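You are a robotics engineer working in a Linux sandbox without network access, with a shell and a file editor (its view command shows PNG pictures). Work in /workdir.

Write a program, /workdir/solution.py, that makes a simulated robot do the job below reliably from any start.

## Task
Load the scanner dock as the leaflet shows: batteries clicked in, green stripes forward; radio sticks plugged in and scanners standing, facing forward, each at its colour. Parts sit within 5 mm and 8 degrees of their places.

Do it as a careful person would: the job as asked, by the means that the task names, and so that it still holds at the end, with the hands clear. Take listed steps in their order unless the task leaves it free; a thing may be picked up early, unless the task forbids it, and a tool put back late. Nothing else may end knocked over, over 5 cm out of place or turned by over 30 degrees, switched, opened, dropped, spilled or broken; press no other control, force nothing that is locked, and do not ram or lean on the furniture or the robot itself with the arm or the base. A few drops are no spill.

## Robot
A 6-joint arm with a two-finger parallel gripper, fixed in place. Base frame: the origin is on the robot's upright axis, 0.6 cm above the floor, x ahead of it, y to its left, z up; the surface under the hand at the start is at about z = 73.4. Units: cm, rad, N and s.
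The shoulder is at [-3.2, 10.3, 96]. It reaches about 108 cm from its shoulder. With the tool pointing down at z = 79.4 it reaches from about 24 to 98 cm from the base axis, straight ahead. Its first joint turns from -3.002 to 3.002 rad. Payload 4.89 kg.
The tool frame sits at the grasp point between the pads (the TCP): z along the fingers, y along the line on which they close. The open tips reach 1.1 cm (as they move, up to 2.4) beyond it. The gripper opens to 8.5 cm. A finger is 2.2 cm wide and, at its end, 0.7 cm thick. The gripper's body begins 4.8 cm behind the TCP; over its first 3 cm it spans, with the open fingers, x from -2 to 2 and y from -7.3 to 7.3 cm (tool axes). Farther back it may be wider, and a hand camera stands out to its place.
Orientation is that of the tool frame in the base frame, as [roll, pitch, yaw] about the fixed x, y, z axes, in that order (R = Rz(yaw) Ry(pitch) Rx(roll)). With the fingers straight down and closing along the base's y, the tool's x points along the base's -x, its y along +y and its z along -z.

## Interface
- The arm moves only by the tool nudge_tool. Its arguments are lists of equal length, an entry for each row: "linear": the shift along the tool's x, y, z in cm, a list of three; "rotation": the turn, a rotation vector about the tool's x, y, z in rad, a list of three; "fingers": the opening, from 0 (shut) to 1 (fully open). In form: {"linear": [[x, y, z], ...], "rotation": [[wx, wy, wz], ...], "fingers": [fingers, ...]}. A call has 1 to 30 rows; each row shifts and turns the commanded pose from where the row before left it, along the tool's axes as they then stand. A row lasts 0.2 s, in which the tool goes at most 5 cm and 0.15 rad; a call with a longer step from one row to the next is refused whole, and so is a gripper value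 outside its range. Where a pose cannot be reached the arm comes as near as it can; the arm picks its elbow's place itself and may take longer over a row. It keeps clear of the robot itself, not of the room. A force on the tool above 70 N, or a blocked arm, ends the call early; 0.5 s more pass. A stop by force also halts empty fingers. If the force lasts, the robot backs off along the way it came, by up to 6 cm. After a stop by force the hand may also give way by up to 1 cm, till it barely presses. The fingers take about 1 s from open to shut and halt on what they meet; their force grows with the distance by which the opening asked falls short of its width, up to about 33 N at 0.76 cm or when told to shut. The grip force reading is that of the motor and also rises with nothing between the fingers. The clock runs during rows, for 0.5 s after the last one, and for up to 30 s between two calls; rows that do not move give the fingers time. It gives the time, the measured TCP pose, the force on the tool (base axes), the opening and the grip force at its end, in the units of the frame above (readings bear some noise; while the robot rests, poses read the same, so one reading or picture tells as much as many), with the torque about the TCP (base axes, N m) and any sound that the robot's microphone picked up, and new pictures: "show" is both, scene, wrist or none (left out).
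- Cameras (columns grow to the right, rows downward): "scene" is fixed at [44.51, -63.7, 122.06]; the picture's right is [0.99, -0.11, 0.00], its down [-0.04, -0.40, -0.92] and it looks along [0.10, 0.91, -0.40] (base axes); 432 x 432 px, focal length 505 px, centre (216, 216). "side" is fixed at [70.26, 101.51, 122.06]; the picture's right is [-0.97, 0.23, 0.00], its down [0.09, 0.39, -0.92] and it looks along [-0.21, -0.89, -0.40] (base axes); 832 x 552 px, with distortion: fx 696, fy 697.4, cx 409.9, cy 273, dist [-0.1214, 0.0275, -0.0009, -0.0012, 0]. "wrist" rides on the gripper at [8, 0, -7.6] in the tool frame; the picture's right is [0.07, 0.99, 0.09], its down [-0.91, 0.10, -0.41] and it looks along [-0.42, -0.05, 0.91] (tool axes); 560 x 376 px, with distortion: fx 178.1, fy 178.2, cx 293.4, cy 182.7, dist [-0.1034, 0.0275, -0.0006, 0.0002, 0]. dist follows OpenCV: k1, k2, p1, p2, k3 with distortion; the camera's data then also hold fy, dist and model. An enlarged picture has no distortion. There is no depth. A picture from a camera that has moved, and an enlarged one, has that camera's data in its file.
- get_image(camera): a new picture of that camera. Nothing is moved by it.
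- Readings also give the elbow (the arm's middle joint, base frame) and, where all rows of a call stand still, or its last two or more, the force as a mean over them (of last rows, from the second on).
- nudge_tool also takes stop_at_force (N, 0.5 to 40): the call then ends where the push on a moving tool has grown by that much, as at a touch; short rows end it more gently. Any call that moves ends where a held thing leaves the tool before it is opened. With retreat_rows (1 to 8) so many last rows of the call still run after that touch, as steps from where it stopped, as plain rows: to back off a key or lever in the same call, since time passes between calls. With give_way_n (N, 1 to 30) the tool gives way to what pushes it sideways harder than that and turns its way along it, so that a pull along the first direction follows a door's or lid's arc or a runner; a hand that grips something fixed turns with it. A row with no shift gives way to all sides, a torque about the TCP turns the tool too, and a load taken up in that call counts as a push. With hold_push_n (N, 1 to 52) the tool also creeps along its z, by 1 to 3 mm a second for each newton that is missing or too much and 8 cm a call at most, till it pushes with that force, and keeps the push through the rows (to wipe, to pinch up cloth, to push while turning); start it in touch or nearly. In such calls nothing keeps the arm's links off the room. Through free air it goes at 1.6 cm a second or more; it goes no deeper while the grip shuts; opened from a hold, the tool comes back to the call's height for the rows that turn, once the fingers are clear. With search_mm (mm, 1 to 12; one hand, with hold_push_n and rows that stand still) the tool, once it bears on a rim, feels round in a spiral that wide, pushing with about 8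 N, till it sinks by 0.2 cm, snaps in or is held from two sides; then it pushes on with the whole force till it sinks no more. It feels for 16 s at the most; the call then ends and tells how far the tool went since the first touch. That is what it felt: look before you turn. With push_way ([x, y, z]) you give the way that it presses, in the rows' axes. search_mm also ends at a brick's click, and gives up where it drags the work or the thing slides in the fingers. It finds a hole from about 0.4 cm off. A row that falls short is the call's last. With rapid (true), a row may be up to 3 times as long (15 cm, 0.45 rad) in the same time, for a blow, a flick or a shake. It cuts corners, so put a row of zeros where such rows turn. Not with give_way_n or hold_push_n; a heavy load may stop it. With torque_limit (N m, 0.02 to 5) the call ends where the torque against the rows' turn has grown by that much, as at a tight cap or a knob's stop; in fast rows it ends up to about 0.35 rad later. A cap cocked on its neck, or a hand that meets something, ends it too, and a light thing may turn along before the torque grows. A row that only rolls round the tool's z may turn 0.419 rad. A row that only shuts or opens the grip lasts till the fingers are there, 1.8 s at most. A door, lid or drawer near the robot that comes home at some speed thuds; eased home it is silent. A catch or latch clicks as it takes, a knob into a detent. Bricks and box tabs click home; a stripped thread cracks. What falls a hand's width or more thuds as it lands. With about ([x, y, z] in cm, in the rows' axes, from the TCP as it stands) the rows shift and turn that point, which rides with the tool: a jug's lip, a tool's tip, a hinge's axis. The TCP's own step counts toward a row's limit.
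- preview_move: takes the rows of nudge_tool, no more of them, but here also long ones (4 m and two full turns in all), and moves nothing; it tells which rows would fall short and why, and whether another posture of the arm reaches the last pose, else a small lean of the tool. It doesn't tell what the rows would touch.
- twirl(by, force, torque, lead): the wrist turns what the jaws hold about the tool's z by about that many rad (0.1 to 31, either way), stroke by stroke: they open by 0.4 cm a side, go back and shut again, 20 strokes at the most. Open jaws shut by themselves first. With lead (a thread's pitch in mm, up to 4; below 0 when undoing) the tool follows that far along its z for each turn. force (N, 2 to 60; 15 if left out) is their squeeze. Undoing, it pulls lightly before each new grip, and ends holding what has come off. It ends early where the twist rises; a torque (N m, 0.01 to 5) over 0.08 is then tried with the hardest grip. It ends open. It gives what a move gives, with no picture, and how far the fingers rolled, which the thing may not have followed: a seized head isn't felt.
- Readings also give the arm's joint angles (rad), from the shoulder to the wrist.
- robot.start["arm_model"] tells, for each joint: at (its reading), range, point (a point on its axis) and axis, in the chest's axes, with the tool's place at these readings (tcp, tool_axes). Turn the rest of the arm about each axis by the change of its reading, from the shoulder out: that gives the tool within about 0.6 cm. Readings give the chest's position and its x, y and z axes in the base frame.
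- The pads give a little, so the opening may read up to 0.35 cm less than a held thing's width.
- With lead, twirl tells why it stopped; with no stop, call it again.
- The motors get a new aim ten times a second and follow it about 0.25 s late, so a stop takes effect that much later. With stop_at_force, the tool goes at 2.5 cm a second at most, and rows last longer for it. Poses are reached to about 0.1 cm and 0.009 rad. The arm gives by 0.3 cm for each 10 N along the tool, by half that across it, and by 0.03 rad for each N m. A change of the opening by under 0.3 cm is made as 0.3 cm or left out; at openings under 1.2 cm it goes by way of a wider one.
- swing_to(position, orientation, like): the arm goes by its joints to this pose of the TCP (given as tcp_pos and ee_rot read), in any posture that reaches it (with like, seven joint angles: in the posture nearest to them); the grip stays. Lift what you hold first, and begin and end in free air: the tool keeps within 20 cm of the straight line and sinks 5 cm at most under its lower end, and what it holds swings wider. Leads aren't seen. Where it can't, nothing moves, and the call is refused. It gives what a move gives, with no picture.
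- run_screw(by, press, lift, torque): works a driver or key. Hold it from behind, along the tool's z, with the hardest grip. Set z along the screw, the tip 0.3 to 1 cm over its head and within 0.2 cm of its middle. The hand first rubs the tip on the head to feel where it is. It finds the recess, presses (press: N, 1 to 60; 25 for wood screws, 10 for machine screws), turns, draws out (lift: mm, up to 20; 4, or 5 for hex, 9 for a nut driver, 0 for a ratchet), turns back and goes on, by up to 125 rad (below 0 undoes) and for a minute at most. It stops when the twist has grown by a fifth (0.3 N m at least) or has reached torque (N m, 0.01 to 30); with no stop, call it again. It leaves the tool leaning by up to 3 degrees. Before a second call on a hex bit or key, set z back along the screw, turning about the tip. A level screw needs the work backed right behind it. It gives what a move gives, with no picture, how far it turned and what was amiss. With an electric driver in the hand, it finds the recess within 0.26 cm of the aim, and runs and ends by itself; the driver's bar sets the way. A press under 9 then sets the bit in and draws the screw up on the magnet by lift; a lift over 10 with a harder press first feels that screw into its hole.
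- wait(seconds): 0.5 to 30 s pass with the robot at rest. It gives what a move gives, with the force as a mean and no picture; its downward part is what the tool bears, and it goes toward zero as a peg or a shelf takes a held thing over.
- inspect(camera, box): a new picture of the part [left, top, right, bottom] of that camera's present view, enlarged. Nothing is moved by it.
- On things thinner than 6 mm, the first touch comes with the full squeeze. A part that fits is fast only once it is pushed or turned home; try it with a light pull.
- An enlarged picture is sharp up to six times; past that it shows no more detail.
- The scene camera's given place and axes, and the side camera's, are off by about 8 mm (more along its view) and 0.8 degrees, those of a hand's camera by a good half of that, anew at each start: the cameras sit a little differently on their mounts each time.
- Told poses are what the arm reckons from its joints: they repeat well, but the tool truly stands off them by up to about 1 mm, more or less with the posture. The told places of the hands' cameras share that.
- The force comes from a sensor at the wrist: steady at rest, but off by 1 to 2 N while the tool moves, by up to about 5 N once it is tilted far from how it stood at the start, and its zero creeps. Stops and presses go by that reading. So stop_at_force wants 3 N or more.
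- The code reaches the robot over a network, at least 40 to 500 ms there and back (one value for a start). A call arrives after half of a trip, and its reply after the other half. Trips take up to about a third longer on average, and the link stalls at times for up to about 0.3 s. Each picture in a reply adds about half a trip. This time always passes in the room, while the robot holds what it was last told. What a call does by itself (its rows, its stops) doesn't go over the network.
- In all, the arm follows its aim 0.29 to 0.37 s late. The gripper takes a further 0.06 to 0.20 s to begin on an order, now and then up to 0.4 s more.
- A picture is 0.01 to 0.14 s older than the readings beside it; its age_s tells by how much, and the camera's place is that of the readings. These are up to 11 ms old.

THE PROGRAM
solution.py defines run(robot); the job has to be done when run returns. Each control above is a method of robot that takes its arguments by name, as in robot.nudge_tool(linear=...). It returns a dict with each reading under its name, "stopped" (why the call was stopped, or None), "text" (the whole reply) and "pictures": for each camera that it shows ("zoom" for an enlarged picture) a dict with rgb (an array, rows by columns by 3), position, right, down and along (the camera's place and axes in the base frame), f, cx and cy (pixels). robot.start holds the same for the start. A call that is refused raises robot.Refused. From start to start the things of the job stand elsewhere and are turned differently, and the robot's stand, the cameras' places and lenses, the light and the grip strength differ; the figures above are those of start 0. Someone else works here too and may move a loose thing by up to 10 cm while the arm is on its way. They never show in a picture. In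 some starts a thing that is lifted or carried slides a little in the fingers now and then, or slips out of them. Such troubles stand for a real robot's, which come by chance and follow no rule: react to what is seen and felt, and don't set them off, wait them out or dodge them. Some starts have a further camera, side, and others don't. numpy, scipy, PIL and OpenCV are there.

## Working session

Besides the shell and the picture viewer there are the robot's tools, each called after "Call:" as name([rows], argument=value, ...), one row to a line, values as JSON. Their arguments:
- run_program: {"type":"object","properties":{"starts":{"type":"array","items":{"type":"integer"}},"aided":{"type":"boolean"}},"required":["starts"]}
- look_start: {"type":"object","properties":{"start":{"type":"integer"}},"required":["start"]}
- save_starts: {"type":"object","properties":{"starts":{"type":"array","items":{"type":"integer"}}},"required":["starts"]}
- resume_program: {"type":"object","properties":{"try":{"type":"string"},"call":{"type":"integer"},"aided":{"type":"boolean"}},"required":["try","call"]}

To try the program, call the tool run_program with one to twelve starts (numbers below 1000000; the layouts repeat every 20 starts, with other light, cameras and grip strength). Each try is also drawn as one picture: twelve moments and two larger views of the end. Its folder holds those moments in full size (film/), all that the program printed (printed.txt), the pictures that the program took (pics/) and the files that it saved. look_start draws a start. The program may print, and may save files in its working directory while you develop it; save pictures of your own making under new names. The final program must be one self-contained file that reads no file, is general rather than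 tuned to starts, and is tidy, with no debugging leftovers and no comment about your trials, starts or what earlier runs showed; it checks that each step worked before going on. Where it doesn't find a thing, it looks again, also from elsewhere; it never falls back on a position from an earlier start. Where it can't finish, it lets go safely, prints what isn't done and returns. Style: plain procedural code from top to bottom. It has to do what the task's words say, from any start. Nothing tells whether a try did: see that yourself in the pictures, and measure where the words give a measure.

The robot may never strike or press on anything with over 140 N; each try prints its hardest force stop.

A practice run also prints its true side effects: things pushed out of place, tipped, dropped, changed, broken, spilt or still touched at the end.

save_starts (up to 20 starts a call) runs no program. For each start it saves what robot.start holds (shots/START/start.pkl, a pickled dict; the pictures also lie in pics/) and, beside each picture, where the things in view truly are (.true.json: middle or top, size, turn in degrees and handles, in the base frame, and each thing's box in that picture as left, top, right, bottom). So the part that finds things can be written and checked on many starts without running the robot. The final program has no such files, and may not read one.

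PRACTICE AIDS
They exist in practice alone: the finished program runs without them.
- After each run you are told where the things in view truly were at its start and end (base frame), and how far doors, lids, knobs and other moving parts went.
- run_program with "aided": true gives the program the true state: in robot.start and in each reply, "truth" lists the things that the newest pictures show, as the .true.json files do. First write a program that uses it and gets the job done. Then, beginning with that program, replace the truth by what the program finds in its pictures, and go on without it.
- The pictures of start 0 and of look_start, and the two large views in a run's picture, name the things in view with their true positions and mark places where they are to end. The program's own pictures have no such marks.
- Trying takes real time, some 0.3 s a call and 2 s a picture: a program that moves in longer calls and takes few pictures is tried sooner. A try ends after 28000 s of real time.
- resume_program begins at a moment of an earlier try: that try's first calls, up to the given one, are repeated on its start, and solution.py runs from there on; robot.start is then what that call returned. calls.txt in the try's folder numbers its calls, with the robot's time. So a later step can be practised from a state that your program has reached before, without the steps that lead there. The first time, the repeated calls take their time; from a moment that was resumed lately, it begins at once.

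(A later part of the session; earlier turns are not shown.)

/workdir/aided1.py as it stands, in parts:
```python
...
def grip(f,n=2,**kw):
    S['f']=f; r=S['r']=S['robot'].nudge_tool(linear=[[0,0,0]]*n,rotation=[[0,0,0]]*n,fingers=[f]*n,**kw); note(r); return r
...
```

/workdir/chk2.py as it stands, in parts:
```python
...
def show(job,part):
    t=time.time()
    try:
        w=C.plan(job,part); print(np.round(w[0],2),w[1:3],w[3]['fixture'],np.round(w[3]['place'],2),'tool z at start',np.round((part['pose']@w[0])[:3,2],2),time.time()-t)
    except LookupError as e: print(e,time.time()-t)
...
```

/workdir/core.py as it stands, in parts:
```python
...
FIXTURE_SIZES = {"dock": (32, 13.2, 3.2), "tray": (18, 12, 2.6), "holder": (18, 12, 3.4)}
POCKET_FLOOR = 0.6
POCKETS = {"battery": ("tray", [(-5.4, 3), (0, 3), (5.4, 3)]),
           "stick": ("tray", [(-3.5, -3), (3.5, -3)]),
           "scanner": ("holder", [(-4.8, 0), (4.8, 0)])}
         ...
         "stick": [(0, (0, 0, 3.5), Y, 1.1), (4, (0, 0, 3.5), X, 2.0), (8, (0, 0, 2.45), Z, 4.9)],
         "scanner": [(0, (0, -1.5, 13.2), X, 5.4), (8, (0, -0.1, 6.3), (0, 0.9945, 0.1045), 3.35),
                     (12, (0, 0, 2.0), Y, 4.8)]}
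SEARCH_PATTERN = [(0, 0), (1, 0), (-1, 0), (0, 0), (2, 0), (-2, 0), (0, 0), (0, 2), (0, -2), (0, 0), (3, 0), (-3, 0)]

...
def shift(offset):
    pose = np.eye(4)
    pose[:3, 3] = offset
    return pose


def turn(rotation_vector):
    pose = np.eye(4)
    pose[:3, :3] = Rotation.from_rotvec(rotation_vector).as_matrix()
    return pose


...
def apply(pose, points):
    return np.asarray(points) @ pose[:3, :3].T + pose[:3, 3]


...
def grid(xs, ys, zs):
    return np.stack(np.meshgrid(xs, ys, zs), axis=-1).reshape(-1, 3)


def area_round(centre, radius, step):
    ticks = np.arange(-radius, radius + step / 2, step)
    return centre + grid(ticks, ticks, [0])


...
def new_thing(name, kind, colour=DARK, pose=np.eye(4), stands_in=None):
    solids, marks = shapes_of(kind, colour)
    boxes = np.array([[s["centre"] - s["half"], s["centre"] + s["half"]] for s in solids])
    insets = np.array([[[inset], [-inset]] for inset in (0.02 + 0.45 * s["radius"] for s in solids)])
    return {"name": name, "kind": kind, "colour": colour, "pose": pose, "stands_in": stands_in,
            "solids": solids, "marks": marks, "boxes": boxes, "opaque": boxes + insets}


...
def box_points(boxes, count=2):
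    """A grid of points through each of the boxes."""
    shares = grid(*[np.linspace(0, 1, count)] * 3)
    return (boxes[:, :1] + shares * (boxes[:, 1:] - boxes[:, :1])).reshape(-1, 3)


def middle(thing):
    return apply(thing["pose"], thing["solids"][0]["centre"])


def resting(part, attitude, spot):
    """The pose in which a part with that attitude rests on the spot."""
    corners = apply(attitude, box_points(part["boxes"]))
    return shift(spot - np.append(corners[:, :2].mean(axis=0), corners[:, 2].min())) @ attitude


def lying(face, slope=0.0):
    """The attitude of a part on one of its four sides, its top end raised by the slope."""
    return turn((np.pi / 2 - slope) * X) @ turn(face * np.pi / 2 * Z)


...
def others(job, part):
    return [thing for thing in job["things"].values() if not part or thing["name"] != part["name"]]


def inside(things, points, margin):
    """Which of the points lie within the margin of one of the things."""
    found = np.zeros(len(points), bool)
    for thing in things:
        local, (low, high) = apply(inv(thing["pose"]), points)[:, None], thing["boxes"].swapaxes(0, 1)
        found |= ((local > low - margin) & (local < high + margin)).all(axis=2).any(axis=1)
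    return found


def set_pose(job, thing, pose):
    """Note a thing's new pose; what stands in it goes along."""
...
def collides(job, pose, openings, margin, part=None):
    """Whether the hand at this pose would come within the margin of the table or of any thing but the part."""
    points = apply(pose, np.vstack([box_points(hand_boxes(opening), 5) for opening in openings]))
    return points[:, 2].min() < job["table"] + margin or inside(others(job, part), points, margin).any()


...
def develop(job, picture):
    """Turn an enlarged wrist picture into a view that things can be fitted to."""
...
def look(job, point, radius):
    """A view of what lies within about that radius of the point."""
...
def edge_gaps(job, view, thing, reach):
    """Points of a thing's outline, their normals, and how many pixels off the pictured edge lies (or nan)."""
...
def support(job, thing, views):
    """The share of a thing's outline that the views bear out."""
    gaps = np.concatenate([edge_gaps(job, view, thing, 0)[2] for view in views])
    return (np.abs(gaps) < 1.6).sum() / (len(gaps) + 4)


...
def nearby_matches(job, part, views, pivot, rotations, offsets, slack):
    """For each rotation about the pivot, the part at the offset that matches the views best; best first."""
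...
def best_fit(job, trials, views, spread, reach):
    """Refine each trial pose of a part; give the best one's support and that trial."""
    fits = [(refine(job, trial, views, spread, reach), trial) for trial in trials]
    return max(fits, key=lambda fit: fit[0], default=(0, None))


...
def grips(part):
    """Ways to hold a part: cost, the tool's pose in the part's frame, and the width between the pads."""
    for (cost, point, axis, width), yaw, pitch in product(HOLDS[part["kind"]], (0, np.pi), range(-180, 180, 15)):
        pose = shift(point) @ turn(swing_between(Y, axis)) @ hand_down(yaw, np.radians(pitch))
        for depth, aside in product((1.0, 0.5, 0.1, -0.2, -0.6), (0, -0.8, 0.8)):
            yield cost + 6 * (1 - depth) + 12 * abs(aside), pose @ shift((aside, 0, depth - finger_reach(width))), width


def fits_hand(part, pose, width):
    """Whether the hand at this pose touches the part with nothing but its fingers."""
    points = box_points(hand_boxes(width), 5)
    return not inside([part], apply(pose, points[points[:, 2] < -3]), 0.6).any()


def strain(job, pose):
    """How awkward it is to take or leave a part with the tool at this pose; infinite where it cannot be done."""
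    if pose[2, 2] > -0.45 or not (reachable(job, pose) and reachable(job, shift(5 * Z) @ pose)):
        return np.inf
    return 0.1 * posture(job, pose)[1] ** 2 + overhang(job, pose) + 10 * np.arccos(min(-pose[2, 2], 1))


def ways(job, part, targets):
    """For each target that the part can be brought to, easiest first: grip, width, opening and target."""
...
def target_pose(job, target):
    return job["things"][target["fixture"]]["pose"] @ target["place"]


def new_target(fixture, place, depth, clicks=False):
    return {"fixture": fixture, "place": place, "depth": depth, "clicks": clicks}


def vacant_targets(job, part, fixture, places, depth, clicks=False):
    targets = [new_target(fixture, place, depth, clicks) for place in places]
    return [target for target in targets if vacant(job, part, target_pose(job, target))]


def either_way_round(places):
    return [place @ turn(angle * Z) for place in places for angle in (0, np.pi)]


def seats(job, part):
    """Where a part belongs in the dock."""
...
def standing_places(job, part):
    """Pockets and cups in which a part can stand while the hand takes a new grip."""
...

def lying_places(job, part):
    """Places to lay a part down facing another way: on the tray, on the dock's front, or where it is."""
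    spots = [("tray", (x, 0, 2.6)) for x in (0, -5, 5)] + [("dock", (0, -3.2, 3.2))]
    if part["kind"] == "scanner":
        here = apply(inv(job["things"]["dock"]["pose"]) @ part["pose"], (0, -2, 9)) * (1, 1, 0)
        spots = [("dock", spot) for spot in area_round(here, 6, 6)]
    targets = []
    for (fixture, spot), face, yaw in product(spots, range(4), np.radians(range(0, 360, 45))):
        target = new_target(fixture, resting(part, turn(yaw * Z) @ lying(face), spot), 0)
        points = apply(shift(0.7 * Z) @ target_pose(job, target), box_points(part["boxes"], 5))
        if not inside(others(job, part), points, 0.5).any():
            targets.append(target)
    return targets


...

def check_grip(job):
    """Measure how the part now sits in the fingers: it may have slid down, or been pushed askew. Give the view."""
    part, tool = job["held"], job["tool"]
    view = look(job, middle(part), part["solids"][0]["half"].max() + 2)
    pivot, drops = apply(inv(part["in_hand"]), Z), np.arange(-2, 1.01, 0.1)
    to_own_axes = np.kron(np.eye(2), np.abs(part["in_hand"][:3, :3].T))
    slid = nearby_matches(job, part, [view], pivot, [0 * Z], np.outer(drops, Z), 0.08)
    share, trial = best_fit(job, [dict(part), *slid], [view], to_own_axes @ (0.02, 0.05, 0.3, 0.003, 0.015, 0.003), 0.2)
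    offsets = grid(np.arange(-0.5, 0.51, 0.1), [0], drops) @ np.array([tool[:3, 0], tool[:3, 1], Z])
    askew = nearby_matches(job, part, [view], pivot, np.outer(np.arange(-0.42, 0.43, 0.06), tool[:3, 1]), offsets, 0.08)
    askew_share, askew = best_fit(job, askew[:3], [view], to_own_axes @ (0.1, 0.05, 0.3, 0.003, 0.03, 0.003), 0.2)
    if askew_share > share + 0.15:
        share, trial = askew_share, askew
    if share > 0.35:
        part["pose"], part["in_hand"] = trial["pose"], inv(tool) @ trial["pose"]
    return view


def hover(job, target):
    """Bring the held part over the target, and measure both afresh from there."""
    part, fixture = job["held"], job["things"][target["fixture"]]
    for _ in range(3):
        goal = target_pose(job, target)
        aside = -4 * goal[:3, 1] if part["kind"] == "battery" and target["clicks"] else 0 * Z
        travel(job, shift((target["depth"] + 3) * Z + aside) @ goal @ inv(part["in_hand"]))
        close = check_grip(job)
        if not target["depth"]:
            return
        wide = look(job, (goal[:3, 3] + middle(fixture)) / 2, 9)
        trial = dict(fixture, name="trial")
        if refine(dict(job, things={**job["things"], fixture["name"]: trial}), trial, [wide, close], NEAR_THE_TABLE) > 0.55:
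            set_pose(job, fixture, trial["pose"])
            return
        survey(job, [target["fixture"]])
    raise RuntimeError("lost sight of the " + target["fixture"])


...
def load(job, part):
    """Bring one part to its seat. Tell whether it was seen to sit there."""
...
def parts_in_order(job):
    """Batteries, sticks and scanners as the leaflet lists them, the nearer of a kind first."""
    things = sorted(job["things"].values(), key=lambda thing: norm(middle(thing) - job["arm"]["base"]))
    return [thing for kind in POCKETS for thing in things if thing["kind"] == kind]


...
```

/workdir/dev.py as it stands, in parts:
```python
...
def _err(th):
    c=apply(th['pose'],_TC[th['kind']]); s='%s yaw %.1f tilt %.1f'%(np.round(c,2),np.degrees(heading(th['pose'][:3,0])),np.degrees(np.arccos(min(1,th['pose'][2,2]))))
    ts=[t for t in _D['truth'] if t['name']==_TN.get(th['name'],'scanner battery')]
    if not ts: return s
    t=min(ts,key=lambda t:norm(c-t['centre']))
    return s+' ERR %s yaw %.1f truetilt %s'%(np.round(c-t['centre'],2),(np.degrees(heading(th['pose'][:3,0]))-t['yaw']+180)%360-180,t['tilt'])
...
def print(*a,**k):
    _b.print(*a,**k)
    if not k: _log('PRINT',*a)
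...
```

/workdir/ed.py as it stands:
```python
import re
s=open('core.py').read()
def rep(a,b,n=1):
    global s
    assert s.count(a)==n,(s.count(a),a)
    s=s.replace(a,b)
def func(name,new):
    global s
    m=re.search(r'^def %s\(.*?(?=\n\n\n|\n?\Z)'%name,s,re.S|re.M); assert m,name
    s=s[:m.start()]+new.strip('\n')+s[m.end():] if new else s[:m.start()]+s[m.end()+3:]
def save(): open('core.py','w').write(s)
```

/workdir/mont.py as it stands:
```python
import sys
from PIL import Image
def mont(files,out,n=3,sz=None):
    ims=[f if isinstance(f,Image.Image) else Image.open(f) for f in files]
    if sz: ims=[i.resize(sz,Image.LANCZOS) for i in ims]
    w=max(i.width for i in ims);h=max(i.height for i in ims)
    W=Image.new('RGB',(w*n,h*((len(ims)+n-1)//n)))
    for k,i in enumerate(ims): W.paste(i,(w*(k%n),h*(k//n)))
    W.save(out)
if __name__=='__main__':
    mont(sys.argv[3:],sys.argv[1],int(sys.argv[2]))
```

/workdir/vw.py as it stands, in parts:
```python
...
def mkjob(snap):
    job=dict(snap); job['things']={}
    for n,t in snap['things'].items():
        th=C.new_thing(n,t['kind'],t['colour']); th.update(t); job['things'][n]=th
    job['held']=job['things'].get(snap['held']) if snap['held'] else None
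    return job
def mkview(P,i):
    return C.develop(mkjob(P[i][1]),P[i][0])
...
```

```bash
cd /workdir && for r in 017_start19 017_start6 017_start1 017_start0; do echo == $r; cut -c1-175 runs/$r/out.txt | awk '/examine blue stick|examine yellow stick/{f=1} /scanner/{f=0} f' | grep -v "plan\|hover\|examine.*seat [1-9]"; done; python vw.py 017_start19 43:43 43:44 45:46; cp v.png v1.png;  python vw.py 017_start6 38:38 38:39 40:41; python -c "
from PIL import Image
a,b=Image.open('v1.png'),Image.open('v.png'); c=Image.new('RGB',(1120,752)); c.paste(a.crop((0,0,1120,376)),(0,0)); c.paste(b.crop((0,0,1120,376)),(0,376)); c.save('v.png')"
```

```text
== 017_start19
 272.1    picked pic35 sup[0.89] 1.08 [ 0.04 -0.    4.83] [-0.  0.]
 280.6    grip pic36 sup[0.72, 0.72, 0.72, 0.69, 0.54] [ 0.03 -0.04  4.79] [ 0.2 -0.2] [ 62.98 -24.16  81.98] yaw 44.5 tilt 0.6 ERR [ 0.08 -0.06 -0.02] yaw 0.5 truetilt 0
 286.9       rows {'stop_at_force': 5} [62.92, -24.11, 81.25] [0.6, -0.4, 1.5] 1.08 ['TOUCH'] [ 0.01 -0.02] h=0.82
 288.7       rows {'hold_push_n': 9} [62.95, -24.1, 81.19] [-1.2, 0.2, 7.5] 1.08 [] [-0.02 -0.03] h=0.76
 290.5       rows {'hold_push_n': 18} [62.94, -24.13, 80.92] [-3.7, 1.8, 17.4] 1.08 [] [ 0.02 -0.04] h=0.49
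 292.3       rows {'hold_push_n': 27} [62.95, -24.12, 80.45] [-4.8, -0.6, 25.6] 1.08 ['heard: snap'] [ 0.01 -0.05] h=0.02
 292.3    inserted True h=0.02
 303.3 examine yellow stick True True pic39 sup[0.91] [ 62.97 -24.17  78.06] yaw 44.4 tilt 0.1 ERR [ 0.07  0.03 -0.04] yaw -0.6 truetilt 0 seat 0.05 0.003
 326.7    picked pic42 sup[0.89] 1.08 [0.01 0.   4.86] [-0.2 -0. ]
 335.2    grip pic43 sup[0.6, 0.6, 0.79, 0.76, 0.76] [-0.22 -0.02  5.79] [-2.7 -0.2] [ 70.94 -31.81  81.01] yaw 44.6 tilt 2.2 ERR [ 0.34  0.19 -0.99] yaw 179.6 truetilt 1
 342.5       rows {'stop_at_force': 5} [70.32, -32.37, 81.43] [0.4, 0.0, 0.4] 1.08 ['TOUCH'] [ 0.05 -0.06] h=-0.01
 344.3       rows {'hold_push_n': 9} [70.32, -32.37, 81.43] [-1.4, 0.8, 8.3] 1.08 [] [ 0.05 -0.06] h=-0.01
 346.1       rows {'hold_push_n': 18} [70.33, -32.37, 81.43] [-3.5, 2.7, 18.6] 1.08 [] [ 0.04 -0.06] h=-0.01
 346.1    grip pic45 sup[0.78, 0.63, 0.76, 0.85, 0.79] [-0.24 -0.02  5.62] [-2.9 -0.2] [ 70.7  -32.04  78.27] yaw 44.6 tilt 0.4 ERR [ 0.3   0.26 -0.83] yaw 179.6 truetilt 2
 346.1    inserted False h=0.16
 357.6 examine blue stick False True pic47 sup[0.3, '..', 0.41] [ 70.67 -31.97  78.11] yaw 44.6 tilt 0.0 ERR [-1.73 -1.77  0.51] yaw 0.6 truetilt 90 seat 0.00 0.000
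 366.6 find dock True [0.74, 0.75] pic49 sup[0.77, 0.78] [ 69.32 -25.54  76.67] yaw -45.5 tilt 0.0 ERR [ 0.02  0.06 -0.03] yaw -0.5 truetilt 0
 374.6 examine blue stick False True pic51 sup[0.27, '..', 0.41] [ 70.61 -31.98  78.11] yaw 44.5 tilt 0.0 ERR [-1.79 -1.78  0.51] yaw 0.5 truetilt 90 seat 0.00 0.000
 381.9 fallen 2 0.84 pic53 sup[0.86, '..', 0.85] [ 72.4  -30.4   76.99] yaw 66.6 tilt 93.1 ERR [ 0.   -0.2  -0.61] yaw 22.6 truetilt 90 cpu 36
 424.1    picked pic56 sup[0.87] 1.08 [ 3.35 -0.    0.87] [-55.3   0. ]
 434.6    grip pic57 sup[0.87, 0.87, 0.85, 0.87, 0.85] [3.43 0.01 0.82] [-55.1   0. ] [ 42.33 -57.75  79.95] yaw -88.3 tilt 91.2 ERR [0.03 0.05 0.05] yaw -37.3 truetilt 90
 440.1       rows {'stop_at_force': 5} [42.35, -58.57, 78.77] [-0.4, -1.0, 0.8] 1.08 ['TOUCH'] [-0.04 -0.02] h=0.10
 440.1    inserted False h=0.10
 460.1       rows {} [42.74, -63.52, 81.95] [0.5, -0.1, -0.2] 3.48 ['out of reach, approached as far as the arm can: row 1 (row 1: joint 3 at its end (1 is at the shoulder); s
 467.6    picked pic60 sup[0.93] 1.12 [2.48 0.   4.78] [-40.5  -0. ]
 474.8    grip pic61 sup[0.84, 0.84, 0.79, 0.85, 0.8] [ 2.44 -0.02  4.92] [-40.3  -0.4] [ 40.83 -54.09  81.35] yaw 49.7 tilt 0.4 ERR [-0.07  0.01 -0.05] yaw -1.3 truetilt 0
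 482.8       rows {'stop_at_force': 5} [41.92, -52.71, 79.14] [0.9, -2.3, 1.3] 1.12 ['TOUCH'] [-0.02 -0.04] h=0.03
 482.8    inserted False h=0.03
 507.6    picked pic65 sup[0.89] 1.08 [ 0.02 -0.    4.87] [-0.1  0. ]
 516.3    grip pic66 sup[0.86, 0.86, 0.73, 0.73, 0.69] [0.07 0.05 4.81] [-1.2  0.3] [ 70.61 -31.97  82.06] yaw -135.5 tilt 1.1 ERR [0.01 0.03 0.06] yaw -0.5 truetilt 1
 522.6       rows {'stop_at_force': 5} [70.64, -32.08, 81.12] [0.4, -1.0, -0.2] 1.08 ['TOUCH'] [0.02 0.02] h=0.64
 524.3       rows {'hold_push_n': 9} [70.65, -32.07, 81.02] [-2.0, 0.3, 9.0] 1.08 [] [0.   0.03] h=0.54
 526.1       rows {'hold_push_n': 18} [70.63, -32.04, 80.55] [-2.9, 2.2, 13.0] 1.08 ['heard: snap'] [0.01 0.04] h=0.07
 526.1    inserted True h=0.07
 536.8 examine blue stick True True pic69 sup[0.81] [ 70.66 -31.99  78.12] yaw -135.5 tilt 0.2 ERR [ 0.06  0.01 -0.08] yaw -0.5 truetilt 1 seat 0.03 0.004
== 017_start6
 254.2    picked pic36 sup[0.89] 1.08 [ 0.   -0.    4.94] [-0.1  0. ]
 260.1    grip pic37 sup[0.72, 0.72, 0.74, 0.73, 0.71] [0.02 0.02 4.96] [-0.7  0.3] [ 71.55 -35.41  81.86] yaw -55.3 tilt 0.7 ERR [ 0.05 -0.01 -0.04] yaw 179.7 truetilt 0
 266.0       rows {'stop_at_force': 5} [71.55, -35.4, 81.38] [-0.1, 0.1, 1.3] 1.08 ['TOUCH'] [-0.01  0.03] h=0.88
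 267.7       rows {'hold_push_n': 9} [71.55, -35.4, 81.35] [-1.5, 1.5, 9.1] 1.08 [] [-0.01  0.03] h=0.85
 269.4       rows {'hold_push_n': 18} [71.55, -35.39, 81.35] [-4.2, 2.9, 18.7] 1.08 [] [-0.02  0.04] h=0.85
 269.4    grip pic39 sup[0.55, 0.53, 0.68, 0.72, 0.72] [-0.03 -0.04  5.45] [-8.6  0.3] [ 71.8  -35.77  78.33] yaw -55.3 tilt 7.6 ERR [ 0.2  -0.27 -0.47] yaw 179.7 truetilt 1
 275.7       rows {'stop_at_force': 5} [71.08, -34.61, 81.45] [-0.6, -0.2, -0.3] 1.08 ['TOUCH'] [ 0.12 -0.01] h=0.53
 277.3       rows {'hold_push_n': 9} [71.04, -34.62, 81.45] [-2.5, 1.3, 9.3] 1.08 [] [0.12 0.01] h=0.53
 279.0       rows {'hold_push_n': 18} [71.04, -34.62, 81.45] [-4.2, 2.5, 17.6] 1.08 [] [0.11 0.01] h=0.53
 279.0    grip pic40 sup[0.81, 0.81, 0.75, 0.75, 0.81] [-0.05 -0.02  5.45] [-9.1  0.1] [ 71.56 -35.35  78.52] yaw -55.3 tilt 0.4 ERR [ 0.26 -0.45 -0.48] yaw 179.7 truetilt 9
 286.0       rows {'stop_at_force': 5} [71.18, -34.9, 81.29] [-0.6, -0.2, 1.8] 1.08 ['TOUCH'] [-0.19 -0.04] h=0.37
 287.7       rows {'hold_push_n': 9} [71.17, -34.86, 81.15] [-2.2, 0.5, 8.0] 1.08 [] [-0.17 -0.02] h=0.23
 289.3       rows {'hold_push_n': 18} [71.18, -34.82, 80.94] [-6.2, 1.9, 17.1] 1.08 [] [-0.14 -0.02] h=0.02
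 291.0       rows {'hold_push_n': 27} [71.15, -34.84, 80.84] [-5.2, 3.3, 27.6] 1.08 [] [-0.14 -0.04] h=-0.08
 292.6       rows {'hold_push_n': 36} [71.17, -34.85, 80.75] [-7.6, 4.3, 35.5] 1.08 [] [-0.19 -0.03] h=-0.16
 294.3       rows {'hold_push_n': 44} [71.35, -35.1, 80.08] [-2.1, -3.3, 36.3] 1.08 ['heard: snap'] [-0.54 -0.02] h=-0.82
 294.3    inserted True h=-0.82
 309.1 examine blue stick True True pic42 sup[0.91] [ 71.58 -35.4   78.02] yaw -55.6 tilt 0.1 ERR [0.08 0.   0.02] yaw -179.6 truetilt 0 seat 0.05 0.003
 331.8    picked pic45 sup[0.89] 1.08 [-0.01  0.    4.9 ] [-0.2 -0. ]
 337.5    grip pic46 sup[0.64, 0.64, 0.7, 0.68, 0.57] [-0.02  0.01  4.92] [-0.   0.2] [ 62.48 -41.68  81.9 ] yaw -55.6 tilt 0.3 ERR [-0.02  0.02  0.  ] yaw -179.6 truetilt 0
 343.3       rows {'stop_at_force': 5} [62.5, -41.62, 81.29] [0.1, -0.5, 2.0] 1.08 ['TOUCH'] [-0.03  0.01] h=0.84
 345.0       rows {'hold_push_n': 9} [62.52, -41.65, 81.17] [-1.2, 0.5, 7.8] 1.08 [] [-0.06  0.01] h=0.72
 346.7       rows {'hold_push_n': 18} [62.5, -41.66, 81.11] [-3.1, 3.3, 17.6] 1.08 [] [-0.06 -0.01] h=0.66
 348.3       rows {'hold_push_n': 27} [62.51, -41.63, 80.86] [-4.6, 5.0, 25.6] 1.08 [] [-0.04  0.02] h=0.41
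 350.0       rows {'hold_push_n': 36} [62.53, -41.65, 80.36] [-7.7, 7.8, 37.3] 1.08 ['heard: snap'] [-0.09  0.03] h=-0.09
 350.0    inserted True h=-0.09
 361.5 examine yellow stick True True pic49 sup[0.91] [ 62.53 -41.65  78.02] yaw -55.6 tilt 0.3 ERR [ 0.03 -0.05  0.02] yaw -179.6 truetilt 0 seat 0.05 0.005
== 017_start1
 273.7    picked pic39 sup[0.88] 1.08 [-0.05  0.    4.81] [-0.1 -0. ]
 279.2    grip pic40 sup[0.65, 0.65, 0.69, 0.63, 0.63] [-0.07  0.01  4.88] [0.1 0.2] [ 66.38 -33.24  82.19] yaw -126.3 tilt 0.3 ERR [-0.02 -0.04 -0.11] yaw 179.7 truetilt 0
 285.0       rows {'stop_at_force': 5} [66.3, -33.16, 81.58] [0.5, 0.0, 0.8] 1.08 ['TOUCH'] [-0.07  0.  ] h=0.71
 286.7       rows {'hold_push_n': 9} [66.31, -33.16, 81.54] [-1.6, 1.7, 8.6] 1.08 [] [-0.06  0.01] h=0.67
 288.4       rows {'hold_push_n': 18} [66.33, -33.15, 81.3] [-3.3, 3.2, 16.5] 1.08 [] [-0.04  0.02] h=0.43
 290.1       rows {'hold_push_n': 27} [66.31, -33.15, 80.87] [-4.7, 4.9, 25.4] 1.08 ['heard: snap'] [-0.05  0.  ] h=-0.00
 290.1    inserted True h=-0.00
 307.7 examine yellow stick True True pic43 sup[0.92] [ 66.32 -33.2   78.49] yaw -126.8 tilt 0.4 ERR [ 0.02  0.   -0.01] yaw -179.8 truetilt 0 seat 0.06 0.006
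 330.4    picked pic46 sup[0.88] 1.08 [-0.07 -0.    4.88] [0.3 0. ]
 338.1    grip pic47 sup[0.65, 0.65, 0.58, 0.68, 0.65] [-0.09 -0.02  5.21] [0.4 0.2] [ 57.55 -26.65  81.98] yaw 53.1 tilt 0.2 ERR [ 0.05 -0.05 -0.02] yaw -179.9 truetilt 0
 343.8       rows {'stop_at_force': 5} [57.47, -26.57, 81.86] [-0.6, 0.0, 0.2] 1.08 ['TOUCH'] [-0.06 -0.04] h=0.63
 345.5       rows {'hold_push_n': 9} [57.49, -26.59, 81.7] [-3.8, -1.6, 7.1] 1.08 [] [-0.05 -0.02] h=0.47
 347.2       rows {'hold_push_n': 18} [57.49, -26.58, 81.26] [-3.5, -1.1, 9.2] 1.08 ['heard: snap'] [-0.04 -0.03] h=0.03
 347.2    inserted True h=0.03
 365.0 examine blue stick True True pic50 sup[0.91] [ 57.51 -26.6   78.56] yaw 53.6 tilt 0.2 ERR [ 0.01  0.   -0.04] yaw 179.6 truetilt 0 seat 0.10 0.006
 471.0 examine blue stick True True pic67 sup[0.87] [ 57.47 -26.61  78.53] yaw 52.9 tilt 0.2 ERR [-0.03 -0.01 -0.07] yaw 178.9 truetilt 0 seat 0.09 0.008
 479.7 PRINT All parts are seated in the dock.
 479.7 cpu 31.896702065
== 017_start0
 256.9    picked pic36 sup[0.89] 1.07 [-0.06 -0.    4.87] [0.3 0. ]
 263.2    grip pic37 sup[0.62, 0.62, 0.63, 0.57, 0.63] [-0.1  -0.    4.82] [ 0.9 -0.2] [69.31 25.34 82.04] yaw 9.0 tilt 0.8 ERR [ 0.01 -0.06  0.14] yaw -180.0 truetilt 0
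 269.0       rows {'stop_at_force': 5} [69.31, 25.34, 81.45] [-0.3, 0.3, 1.4] 1.07 ['TOUCH'] [-0.   -0.03] h=0.87
 270.7       rows {'hold_push_n': 9} [69.35, 25.36, 81.32] [-2.1, 0.2, 8.6] 1.07 [] [-0.05 -0.02] h=0.74
 272.5       rows {'hold_push_n': 18} [69.34, 25.36, 81.27] [-4.6, -0.3, 17.8] 1.07 [] [-0.03 -0.02] h=0.69
 274.2       rows {'hold_push_n': 27} [69.32, 25.36, 80.64] [-5.3, -0.8, 17.4] 1.07 ['heard: snap'] [-0.02 -0.02] h=0.06
 274.2    inserted True h=0.06
 290.6 examine blue stick True True pic40 sup[0.92] [69.34 25.38 78.27] yaw 9.2 tilt 0.3 ERR [ 0.04 -0.02  0.07] yaw -179.8 truetilt 0 seat 0.07 0.006
 315.0    picked pic43 sup[0.82] 1.13 [-0.02 -0.    4.89] [0. 0.]
 321.2    grip pic44 sup[0.63, 0.63, 0.65, 0.6, 0.65] [-0.04  0.01  4.86] [ 0.3 -0.2] [71.09 14.54 82.13] yaw 9.1 tilt 0.7 ERR [-0.01 -0.06  0.13] yaw -179.9 truetilt 0
 327.2       rows {'stop_at_force': 5} [71.01, 14.48, 81.37] [0.1, -0.3, 1.3] 1.07 ['TOUCH'] [ 0.04 -0.  ] h=0.76
 329.0       rows {'hold_push_n': 9} [71.03, 14.48, 81.32] [-1.7, 0.2, 8.8] 1.07 [] [ 0.02 -0.01] h=0.71
 330.7       rows {'hold_push_n': 18} [71.05, 14.46, 81.1] [-4.1, 0.1, 16.7] 1.07 [] [ 0.   -0.03] h=0.49
 332.4       rows {'hold_push_n': 27} [71.05, 14.45, 80.66] [-7.3, -1.0, 25.9] 1.07 ['heard: snap'] [-0.02 -0.04] h=0.05
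 332.4    inserted True h=0.05
 344.8 examine yellow stick True True pic47 sup[0.93] [71.08 14.48 78.24] yaw 9.2 tilt 0.4 ERR [ 0.08 -0.02  0.04] yaw -179.8 truetilt 1 seat 0.06 0.008
```

View /workdir/v.png

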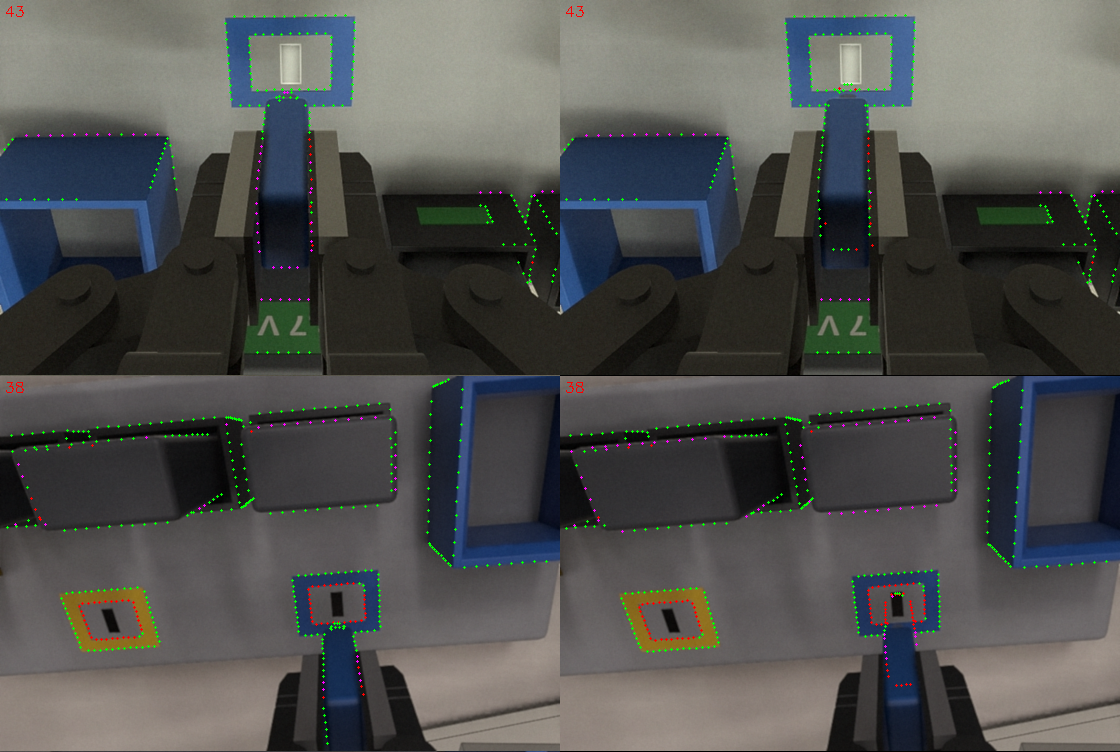

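```bash
cd /workdir && grep -h '!!!' runs/*/out.txt | cut -c1-150; cat > gripeval.py <<'EOF'
from vw import *
from core import *
TC={'stick':(0,0,2.45),'battery':(0,0,3.3),'scanner':(0,-2.08,7.95)}
D=pickle.load(open('gripset.pkl','rb'))
def across_only(part):
    body=part["solids"][0]
    return dict(part, marks=[], solids=[dict(body, edges=body["edges"][np.abs(body["edges"][:,3:6]@part["in_hand"][1,:3])>0.9])])
def A(job,part,view,slack=0.08):
    drops=np.outer(np.arange(-2.4,1.01,0.05),Z)
    return nearby_matches(job,across_only(part),[view],0*Z,[0*Z],drops,slack)[0]
def A2(job,part,view): return A(job,part,view,0.05)
def B(job,part,view):
    drops=np.outer(np.arange(-2,1.01,0.1),Z)
    to_own_axes = np.kron(np.eye(2), np.abs(part["in_hand"][:3, :3].T))
    slid = nearby_matches(job, part, [view], 0*Z, [0 * Z], drops, 0.08)
    return best_fit(job, [dict(part), *slid], [view], to_own_axes @ (0.02, 0.05, 0.3, 0.003, 0.015, 0.003), 0.2)[1]
res={}
for run,i,pic,snap,t in D:
    job=mkjob(snap); part=job['held']
    if part['kind']=='scanner': continue
    part['opaque']=new_thing('',part['kind'])['opaque']
    c=apply(part['pose'],TC[part['kind']]); e=(t['centre']-c)@snap['tool'][:3,:3]
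    tilt=np.degrees(np.arccos(min(1,part['pose'][2,2])))
    if abs(e[0])>0.17 or abs(tilt-t['tilt'])>2.5: continue
    view=develop(job,pic)
    for up in (0,0.8):
        p=dict(part,pose=shift(up*Z)@part['pose']); job['things'][p['name']]=p
        for f in (A,A2,B):
            r=f(job,p,view); err=(apply(r['pose'],TC[part['kind']])-t['centre'])
            res.setdefault((part['name'] if part['kind']=='stick' else 'battery',up,f.__name__),[]).append((err[2],run,i))
for k,v in sorted(res.items()):
    e=np.array([x[0] for x in v]); print(k,len(e),'med %.2f mad %.2f'%(np.median(e),np.median(abs(e-np.median(e)))),[(round(x[0],1),x[1][1:3]+'_'+x[1][9:],x[2]) for x in v if abs(x[0])>0.25])
EOF
python gripeval.py 2>&1 | sed 's/np.float64//g'
```

```text
 101.1 !!! nudge_tool [72.75, -30.24, 88.3] stopped in row 3: the held thing left the tool; the commanded pose is now the measured one None
 300.2 !!! nudge_tool [55.6, -49.9, 83.84] stopped in row 5: the held thing left the tool; the commanded pose is now the measured one None
('battery', 0, 'A') 35 med 0.03 mad 0.07 [((0.3), '17_0', 23)]
('battery', 0, 'A2') 35 med 0.04 mad 0.06 [((0.3), '15_39', 14), ((0.3), '17_0', 23), ((0.3), '17_19', 22)]
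('battery', 0, 'B') 35 med -0.01 mad 0.03 []
('battery', 0.8, 'A') 35 med 0.05 mad 0.07 [((0.3), '12_4', 20), ((0.3), '17_0', 23)]
('battery', 0.8, 'A2') 35 med 0.04 mad 0.06 [((0.3), '15_39', 14), ((0.3), '17_0', 23), ((0.3), '17_19', 22)]
('battery', 0.8, 'B') 35 med -0.01 mad 0.04 [((0.9), '12_4', 20)]
('blue stick', 0, 'A') 23 med 0.04 mad 0.04 []
('blue stick', 0, 'A2') 23 med -0.02 mad 0.04 []
('blue stick', 0, 'B') 23 med -0.02 mad 0.04 [((-0.7), '17_14', 43), ((-0.7), '17_14', 49)]
('blue stick', 0.8, 'A') 23 med 0.06 mad 0.05 [((0.3), '17_14', 95)]
('blue stick', 0.8, 'A2') 23 med -0.01 mad 0.07 []
('blue stick', 0.8, 'B') 23 med -0.01 mad 0.04 [((-0.7), '17_14', 43)]
('yellow stick', 0, 'A') 26 med 0.02 mad 0.04 [((-0.3), '16_23', 68)]
('yellow stick', 0, 'A2') 26 med 0.03 mad 0.05 [((-0.3), '16_23', 68)]
('yellow stick', 0, 'B') 26 med 0.02 mad 0.04 []
('yellow stick', 0.8, 'A') 26 med 0.03 mad 0.05 [((-0.3), '16_23', 68)]
('yellow stick', 0.8, 'A2') 26 med 0.03 mad 0.05 [((-0.3), '16_23', 68)]
('yellow stick', 0.8, 'B') 26 med 0.02 mad 0.04 []
```

```bash
cd /workdir && cat > chk3.py <<'EOF'
from vw import *
from core import *
import time, vw
P=vw.load('017_start15')
job=mkjob(P[27][1]); part=job['things']['battery 3']
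print(np.round(inv(job['things']['dock']['pose'])@part['pose'],2))
print(len(standing_places(job,part)),len(lying_places(job,part)),len(seats(job,part)))
n=0;m=0;k=0
for c,g,w in grips(part):
    s=part['pose']@g
    if strain(job,s)<np.inf:
        n+=1
        if fits_hand(part,s,w):
            m+=1
            if not collides(job,s,(w,w+1.2),0.1,part): k+=1; print(round(c,1),w,np.round(s[:3,2],2),np.round(g[:3,2],2))
print(n,m,k)
EOF
python chk3.py | tail -40; python vw.py 017_start15 25:27 26:27
```

```text
13.6 3.6 [-0.26  0.04 -0.97] [ 0.   -0.97  0.26]
23.2 3.6 [-0.26  0.04 -0.97] [ 0.   -0.97  0.26]
23.2 3.6 [-0.26  0.04 -0.97] [ 0.   -0.97  0.26]
7.0 3.6 [-0.26  0.04 -0.97] [ 0.   -0.97  0.26]
16.6 3.6 [-0.26  0.04 -0.97] [ 0.   -0.97  0.26]
9.4 3.6 [-0.26  0.04 -0.97] [ 0.   -0.97  0.26]
19.0 3.6 [-0.26  0.04 -0.97] [ 0.   -0.97  0.26]
19.0 3.6 [-0.26  0.04 -0.97] [ 0.   -0.97  0.26]
11.2 3.6 [-0.26  0.04 -0.97] [ 0.   -0.97  0.26]
20.8 3.6 [-0.26  0.04 -0.97] [ 0.   -0.97  0.26]
20.8 3.6 [-0.26  0.04 -0.97] [ 0.   -0.97  0.26]
13.6 3.6 [-0.26  0.04 -0.97] [ 0.   -0.97  0.26]
23.2 3.6 [-0.26  0.04 -0.97] [ 0.   -0.97  0.26]
23.2 3.6 [-0.26  0.04 -0.97] [ 0.   -0.97  0.26]
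7.0 3.6 [ 0.  0. -1.] [ 0. -1. -0.]
16.6 3.6 [ 0.  0. -1.] [ 0. -1. -0.]
16.6 3.6 [ 0.  0. -1.] [ 0. -1. -0.]
9.4 3.6 [ 0.  0. -1.] [ 0. -1. -0.]
19.0 3.6 [ 0.  0. -1.] [ 0. -1. -0.]
19.0 3.6 [ 0.  0. -1.] [ 0. -1. -0.]
11.2 3.6 [ 0.  0. -1.] [ 0. -1. -0.]
20.8 3.6 [ 0.  0. -1.] [ 0. -1. -0.]
20.8 3.6 [ 0.  0. -1.] [ 0. -1. -0.]
13.6 3.6 [ 0.  0. -1.] [ 0. -1. -0.]
23.2 3.6 [ 0.  0. -1.] [ 0. -1. -0.]
23.2 3.6 [ 0.  0. -1.] [ 0. -1. -0.]
16.6 3.6 [ 0.26 -0.03 -0.97] [ 0.   -0.97 -0.26]
9.4 3.6 [ 0.26 -0.03 -0.97] [ 0.   -0.97 -0.26]
19.0 3.6 [ 0.26 -0.03 -0.97] [ 0.   -0.97 -0.26]
19.0 3.6 [ 0.26 -0.03 -0.97] [ 0.   -0.97 -0.26]
11.2 3.6 [ 0.26 -0.03 -0.97] [ 0.   -0.97 -0.26]
20.8 3.6 [ 0.26 -0.03 -0.97] [ 0.   -0.97 -0.26]
20.8 3.6 [ 0.26 -0.03 -0.97] [ 0.   -0.97 -0.26]
13.6 3.6 [ 0.26 -0.03 -0.97] [ 0.   -0.97 -0.26]
23.2 3.6 [ 0.26 -0.03 -0.97] [ 0.   -0.97 -0.26]
23.2 3.6 [ 0.26 -0.03 -0.97] [ 0.   -0.97 -0.26]
20.8 3.6 [ 0.5  -0.06 -0.87] [ 0.   -0.87 -0.5 ]
13.6 3.6 [ 0.5  -0.06 -0.87] [ 0.   -0.87 -0.5 ]
23.2 3.6 [ 0.5  -0.06 -0.87] [ 0.   -0.87 -0.5 ]
444 444 72
```

View /workdir/v.png

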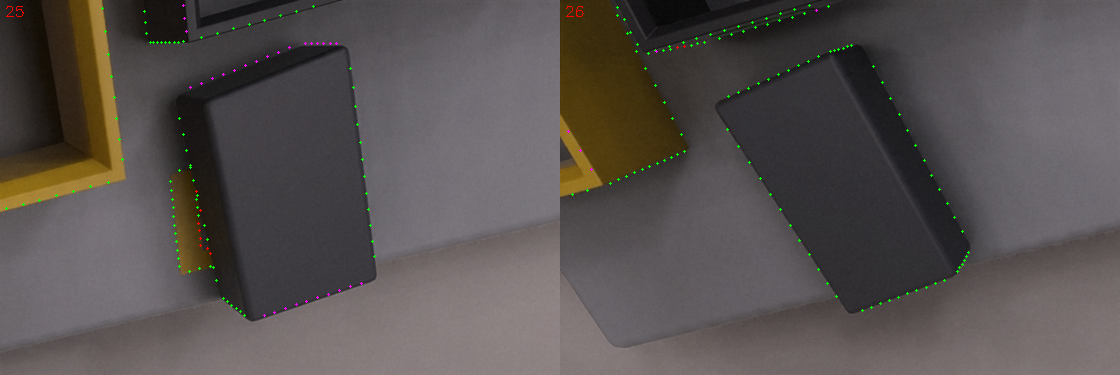

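```bash
cd /workdir && cat > e2.py <<'EOF'
from ed import *
rep('"scanner": [(0, (0, -1.5, 13.2), X, 5.4)','"scanner": [(0, (0, -1.5, 12.7), X, 5.4)')
rep('''SEARCH_PATTERN =''','''DOCK_FRONT = [(x, -3.2, 3.2) for x in (0, -11, 11)]
SEARCH_PATTERN =''')
func('check_grip','''
def check_grip(job):
    """Measure how the part now sits in the fingers: it may have slid down, and a scanner may have swung."""
    part, tool = job["held"], job["tool"]
    body, drops = part["solids"][0], np.arange(-2.4, 1.01, 0.05)
    view = look(job, middle(part), body["half"].max() + 2)
    if part["kind"] == "scanner":
        pivot, swings = apply(inv(part["in_hand"]), Z), np.outer(np.arange(-0.42, 0.43, 0.06), tool[:3, 1])
        offsets = grid(np.arange(-0.5, 0.51, 0.1), [0], drops[::2]) @ np.array([tool[:3, 0], tool[:3, 1], Z])
        spread = np.kron(np.eye(2), np.abs(part["in_hand"][:3, :3].T)) @ (0.02, 0.05, 0.3, 0.003, 0.015, 0.003)
        slid = nearby_matches(job, part, [view], pivot, [0 * Z], np.outer(drops, Z), 0.08)
        share, trial = best_fit(job, [dict(part), *slid], [view], spread, 0.2)
        swung = nearby_matches(job, part, [view], pivot, swings, offsets, 0.08)
        swung_share, swung = best_fit(job, swung[:3], [view], spread, 0.2)
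        _, trial = max((0.35, part), (share, trial), (swung_share - 0.15, swung), key=lambda fit: fit[0])
    else:
        pad_to_pad = np.abs(body["edges"][:, 3:6] @ part["in_hand"][1, :3]) > 0.9
        ends = dict(part, marks=[], solids=[dict(body, edges=body["edges"][pad_to_pad])])
        trial = nearby_matches(job, ends, [view], 0 * Z, [0 * Z], np.outer(drops, Z), 0.06)[0]
    part["pose"], part["in_hand"] = trial["pose"], inv(tool) @ trial["pose"]
    return view
''')
func('standing_places','''
def flat_places(job, part, spots, attitudes):
    """Targets with room all round for the part to rest in these attitudes on a flat top, facing various ways."""
    targets = []
    for (fixture, spot), attitude, yaw in product(spots, attitudes, np.radians(range(0, 360, 45))):
        target = new_target(fixture, resting(part, turn(yaw * Z) @ attitude, spot), 0)
        points = apply(shift(0.7 * Z) @ target_pose(job, target), box_points(part["boxes"], 5))
        if not inside(others(job, part), points, 0.5).any():
            targets.append(target)
    return targets


def standing_places(job, part):
    """Where a part can stand while the hand takes a new grip."""
    home, pockets = POCKETS[part["kind"]]
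    places = either_way_round([shift((*pocket, POCKET_FLOOR)) for pocket in pockets])
    targets = vacant_targets(job, part, home, places, FIXTURE_SIZES[home][2] - POCKET_FLOOR)
    if part["kind"] == "battery":
        targets += flat_places(job, part, [("dock", DOCK_FRONT[0])], [np.eye(4)])
    if part["kind"] == "scanner":
        cups = either_way_round([shift((x, 2.2, 3.2)) for x in (-12.4, 12.4)])
        targets += vacant_targets(job, part, "dock", cups, 3.4)
    return targets
''')
func('lying_places','''
def lying_places(job, part):
    """Where a part can be laid down facing another way: on the tray or the dock, a scanner about where it is."""
    spots = [("tray", (x, 0, 2.6)) for x in (0, -5, 5)] + [("dock", spot) for spot in DOCK_FRONT]
    if part["kind"] == "scanner":
        here = apply(inv(job["things"]["dock"]["pose"]) @ part["pose"], (0, -2, 9)) * (1, 1, 0)
        spots = [("dock", spot) for spot in area_round(here, 6, 6)]
    return flat_places(job, part, spots, [lying(face) for face in range(4)])
''')
func('plan','''
def leads_on(job, part, target, next_targets):
    """Whether the part could be taken on from the target to one of the next."""
    return any(ways(job, dict(part, pose=target_pose(job, target)), next_targets))


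def plan(job, part):
    """The next move for a part: into its seat, else stood up for a new grip, else laid down more handily."""
    goals = seats(job, part)
    for way in ways(job, part, goals if part["front_known"] else []):
        return way
    stands = [target for target in standing_places(job, part) if leads_on(job, part, target, goals)]
    for way in ways(job, part, stands):
        return way
    for way in ways(job, part, lying_places(job, part) if stands else []):
        if leads_on(job, part, way[-1], stands):
            return way
    raise LookupError("found no way to bring the " + part["name"] + " to its seat")
''')
rep('''        aside = -4 * goal[:3, 1] if part["kind"] == "battery" and target["clicks"] else 0 * Z
''','''        plain = apply(fixture["pose"], (target["place"][0, 3], -0.8, 0) if part["kind"] == "battery" else DOCK_FRONT[0])
        aside = (plain - goal[:3, 3]) * (1, 1, 0) * target["clicks"]
''')
func('inside','''
def inside(things, points, margin):
    """Which of the points lie within the margin of one of the things."""
    found = np.zeros(len(points), bool)
    for thing in things:
        x, y, z = apply(inv(thing["pose"]), points).T
        for low, high in thing["boxes"] + [[-margin], [margin]]:
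            found |= (low[0] < x) & (x < high[0]) & (low[1] < y) & (y < high[1]) & (low[2] < z) & (z < high[2])
    return found
''')
save()
EOF
python e2.py; cat > chk4.py <<'EOF'
from vw import *
import time
def show(job,part):
    t=time.time()
    try:
        w=C.plan(job,part); print(w[1:3],w[3]['fixture'],np.round(w[3]['place'][:3],2).tolist(),'tool z at start',np.round((part['pose']@w[0])[:3,2],2),time.time()-t)
    except LookupError as e: print(e,time.time()-t)
P=load('017_start15')
job=mkjob(P[27][1]); show(job,job['things']['battery 3'])
job=mkjob(P[14][1]); show(job,job['things']['battery 3'])
for r in (0,1,6,14,19):
    P=load(f'017_start{r}'); i=max(i for i in range(len(P)) if P[i][1]['tool'][2,3]>P[i][1]['table']+25 and P[i][0]['f']<600); job=mkjob(P[i][1]); v=mkview(P,i)
    print(r,i,len(P),[(len(C.edge_gaps(job,v,p,0)[2]),round(float(C.support(job,p,[v])),2)) for p in C.parts_in_order(job)])
# scanner grips
import numpy as np
D=pickle.load(open('gripset.pkl','rb'))
for run,i,pic,snap,t in D:
    job=mkjob(snap); part=job['held']
    if part['kind']!='scanner': continue
    part['opaque']=C.new_thing('',part['kind'])['opaque']
    C.look=lambda job,*a: C.develop(job,pic)
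    C.check_grip(job); print(run,i,np.round(C.apply(part['pose'],(0,-2.08,7.95))-t['centre'],2),'tilt %.1f'%np.degrees(np.arccos(part['pose'][2,2])),t['tilt'])
EOF
python chk4.py
```

```text
(3.6, 4.8) dock [[-0.0, 1.0, 0.0, 0.0], [-1.0, -0.0, 0.0, -3.2], [0.0, 0.0, 1.0, 3.2]] tool z at start [ 0.5  -0.06 -0.87] 10.81432032585144
(2.0, 4.4) dock [[1.0, 0.0, 0.0, -5.4], [0.0, 1.0, 0.0, 3.2], [0.0, 0.0, 1.0, 3.2]] tool z at start [-0.01  0.   -1.  ] 0.8011655807495117
0 62 63 [(32, 0.86), (32, 0.89), (32, 0.89), (42, 0.87), (64, 0.85), (102, 0.81), (72, 0.75)]
1 65 68 [(23, 0.74), (30, 0.85), (30, 0.82), (10, 0.0), (64, 0.81), (69, 0.73), (16, 0.8)]
6 66 67 [(32, 0.81), (13, 0.76), (0, 0.0), (42, 0.91), (0, 0.0), (104, 0.2), (0, 0.0)]
14 118 119 [(66, 0.91), (66, 0.9), (66, 0.86), (42, 0.85), (64, 0.78), (134, 0.76), (115, 0.61)]
19 84 85 [(52, 0.75), (66, 0.86), (62, 0.76), (51, 0.65), (64, 0.74), (105, 0.68), (40, 0.7)]
008_start3 72 [0.01 0.13 0.03] tilt 0.3 1
008_start3 79 [ 0.01  0.08 -0.04] tilt 0.2 1
012_start15 72 [ 0.04 -0.03 -0.12] tilt 0.4 0
012_start15 77 [ 0.05  0.07 -0.09] tilt 0.8 1
012_start15 79 [ 0.01  0.09 -0.07] tilt 0.2 1
012_start15 80 [ 0.04  0.05 -0.06] tilt 0.3 1
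012_start15 81 [ 0.02  0.06 -0.11] tilt 0.4 1
012_start15 82 [ 0.05  0.07 -0.08] tilt 0.3 1
012_start15 87 [-0.01  0.07 -0.05] tilt 0.1 0
012_start15 92 [ 0.01  0.08 -0.1 ] tilt 0.4 1
012_start15 97 [ 0.06 -0.02 -0.03] tilt 0.6 1
012_start15 102 [ 0.    0.08 -0.14] tilt 0.5 1
012_start15 104 [ 0.05  0.02 -0.04] tilt 0.3 1
012_start15 105 [-0.01  0.07 -0.11] tilt 0.4 1
012_start15 106 [ 0.06 -0.02 -0.03] tilt 0.3 0
012_start15 107 [ 0.04  0.03 -0.08] tilt 0.5 1
012_start15 112 [ 0.03  0.06 -0.06] tilt 4.9 5
012_start15 114 [ 0.05  0.06 -0.08] tilt 2.1 2
012_start4 77 [-0.01 -0.02 -0.1 ] tilt 0.2 0
012_start9 45 [ 0.02 -0.04  0.08] tilt 0.4 1
012_start9 52 [0.04 0.01 0.07] tilt 0.1 0
015_start39 64 [-0.03 -0.04  0.05] tilt 0.7 0
015_start39 71 [0.06 0.01 0.04] tilt 0.8 1
016_start23 126 [-0.05  0.04  0.1 ] tilt 0.2 0
017_start0 51 [0.05 0.   0.02] tilt 0.2 0
017_start0 58 [ 0.04 -0.03  0.03] tilt 0.9 0
017_start1 54 [ 0.04 -0.06 -0.09] tilt 0.4 0
017_start1 61 [ 0.03  0.02 -0.01] tilt 0.1 0
017_start14 107 [-0.01  0.06  0.  ] tilt 0.5 0
017_start14 114 [ 0.05 -0.03 -0.06] tilt 0.3 0
017_start15 85 [-0.02  0.03 -0.1 ] tilt 0.3 0
017_start15 92 [ 0.06  0.02 -0.07] tilt 0.9 1
017_start19 73 [ 0.02  0.04 -0.03] tilt 0.2 1
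017_start19 80 [-0.02  0.04 -0.07] tilt 0.1 1
017_start6 53 [ 0.   -0.06 -0.02] tilt 1.0 1
017_start6 60 [ 0.06  0.05 -0.03] tilt 0.2 0
```

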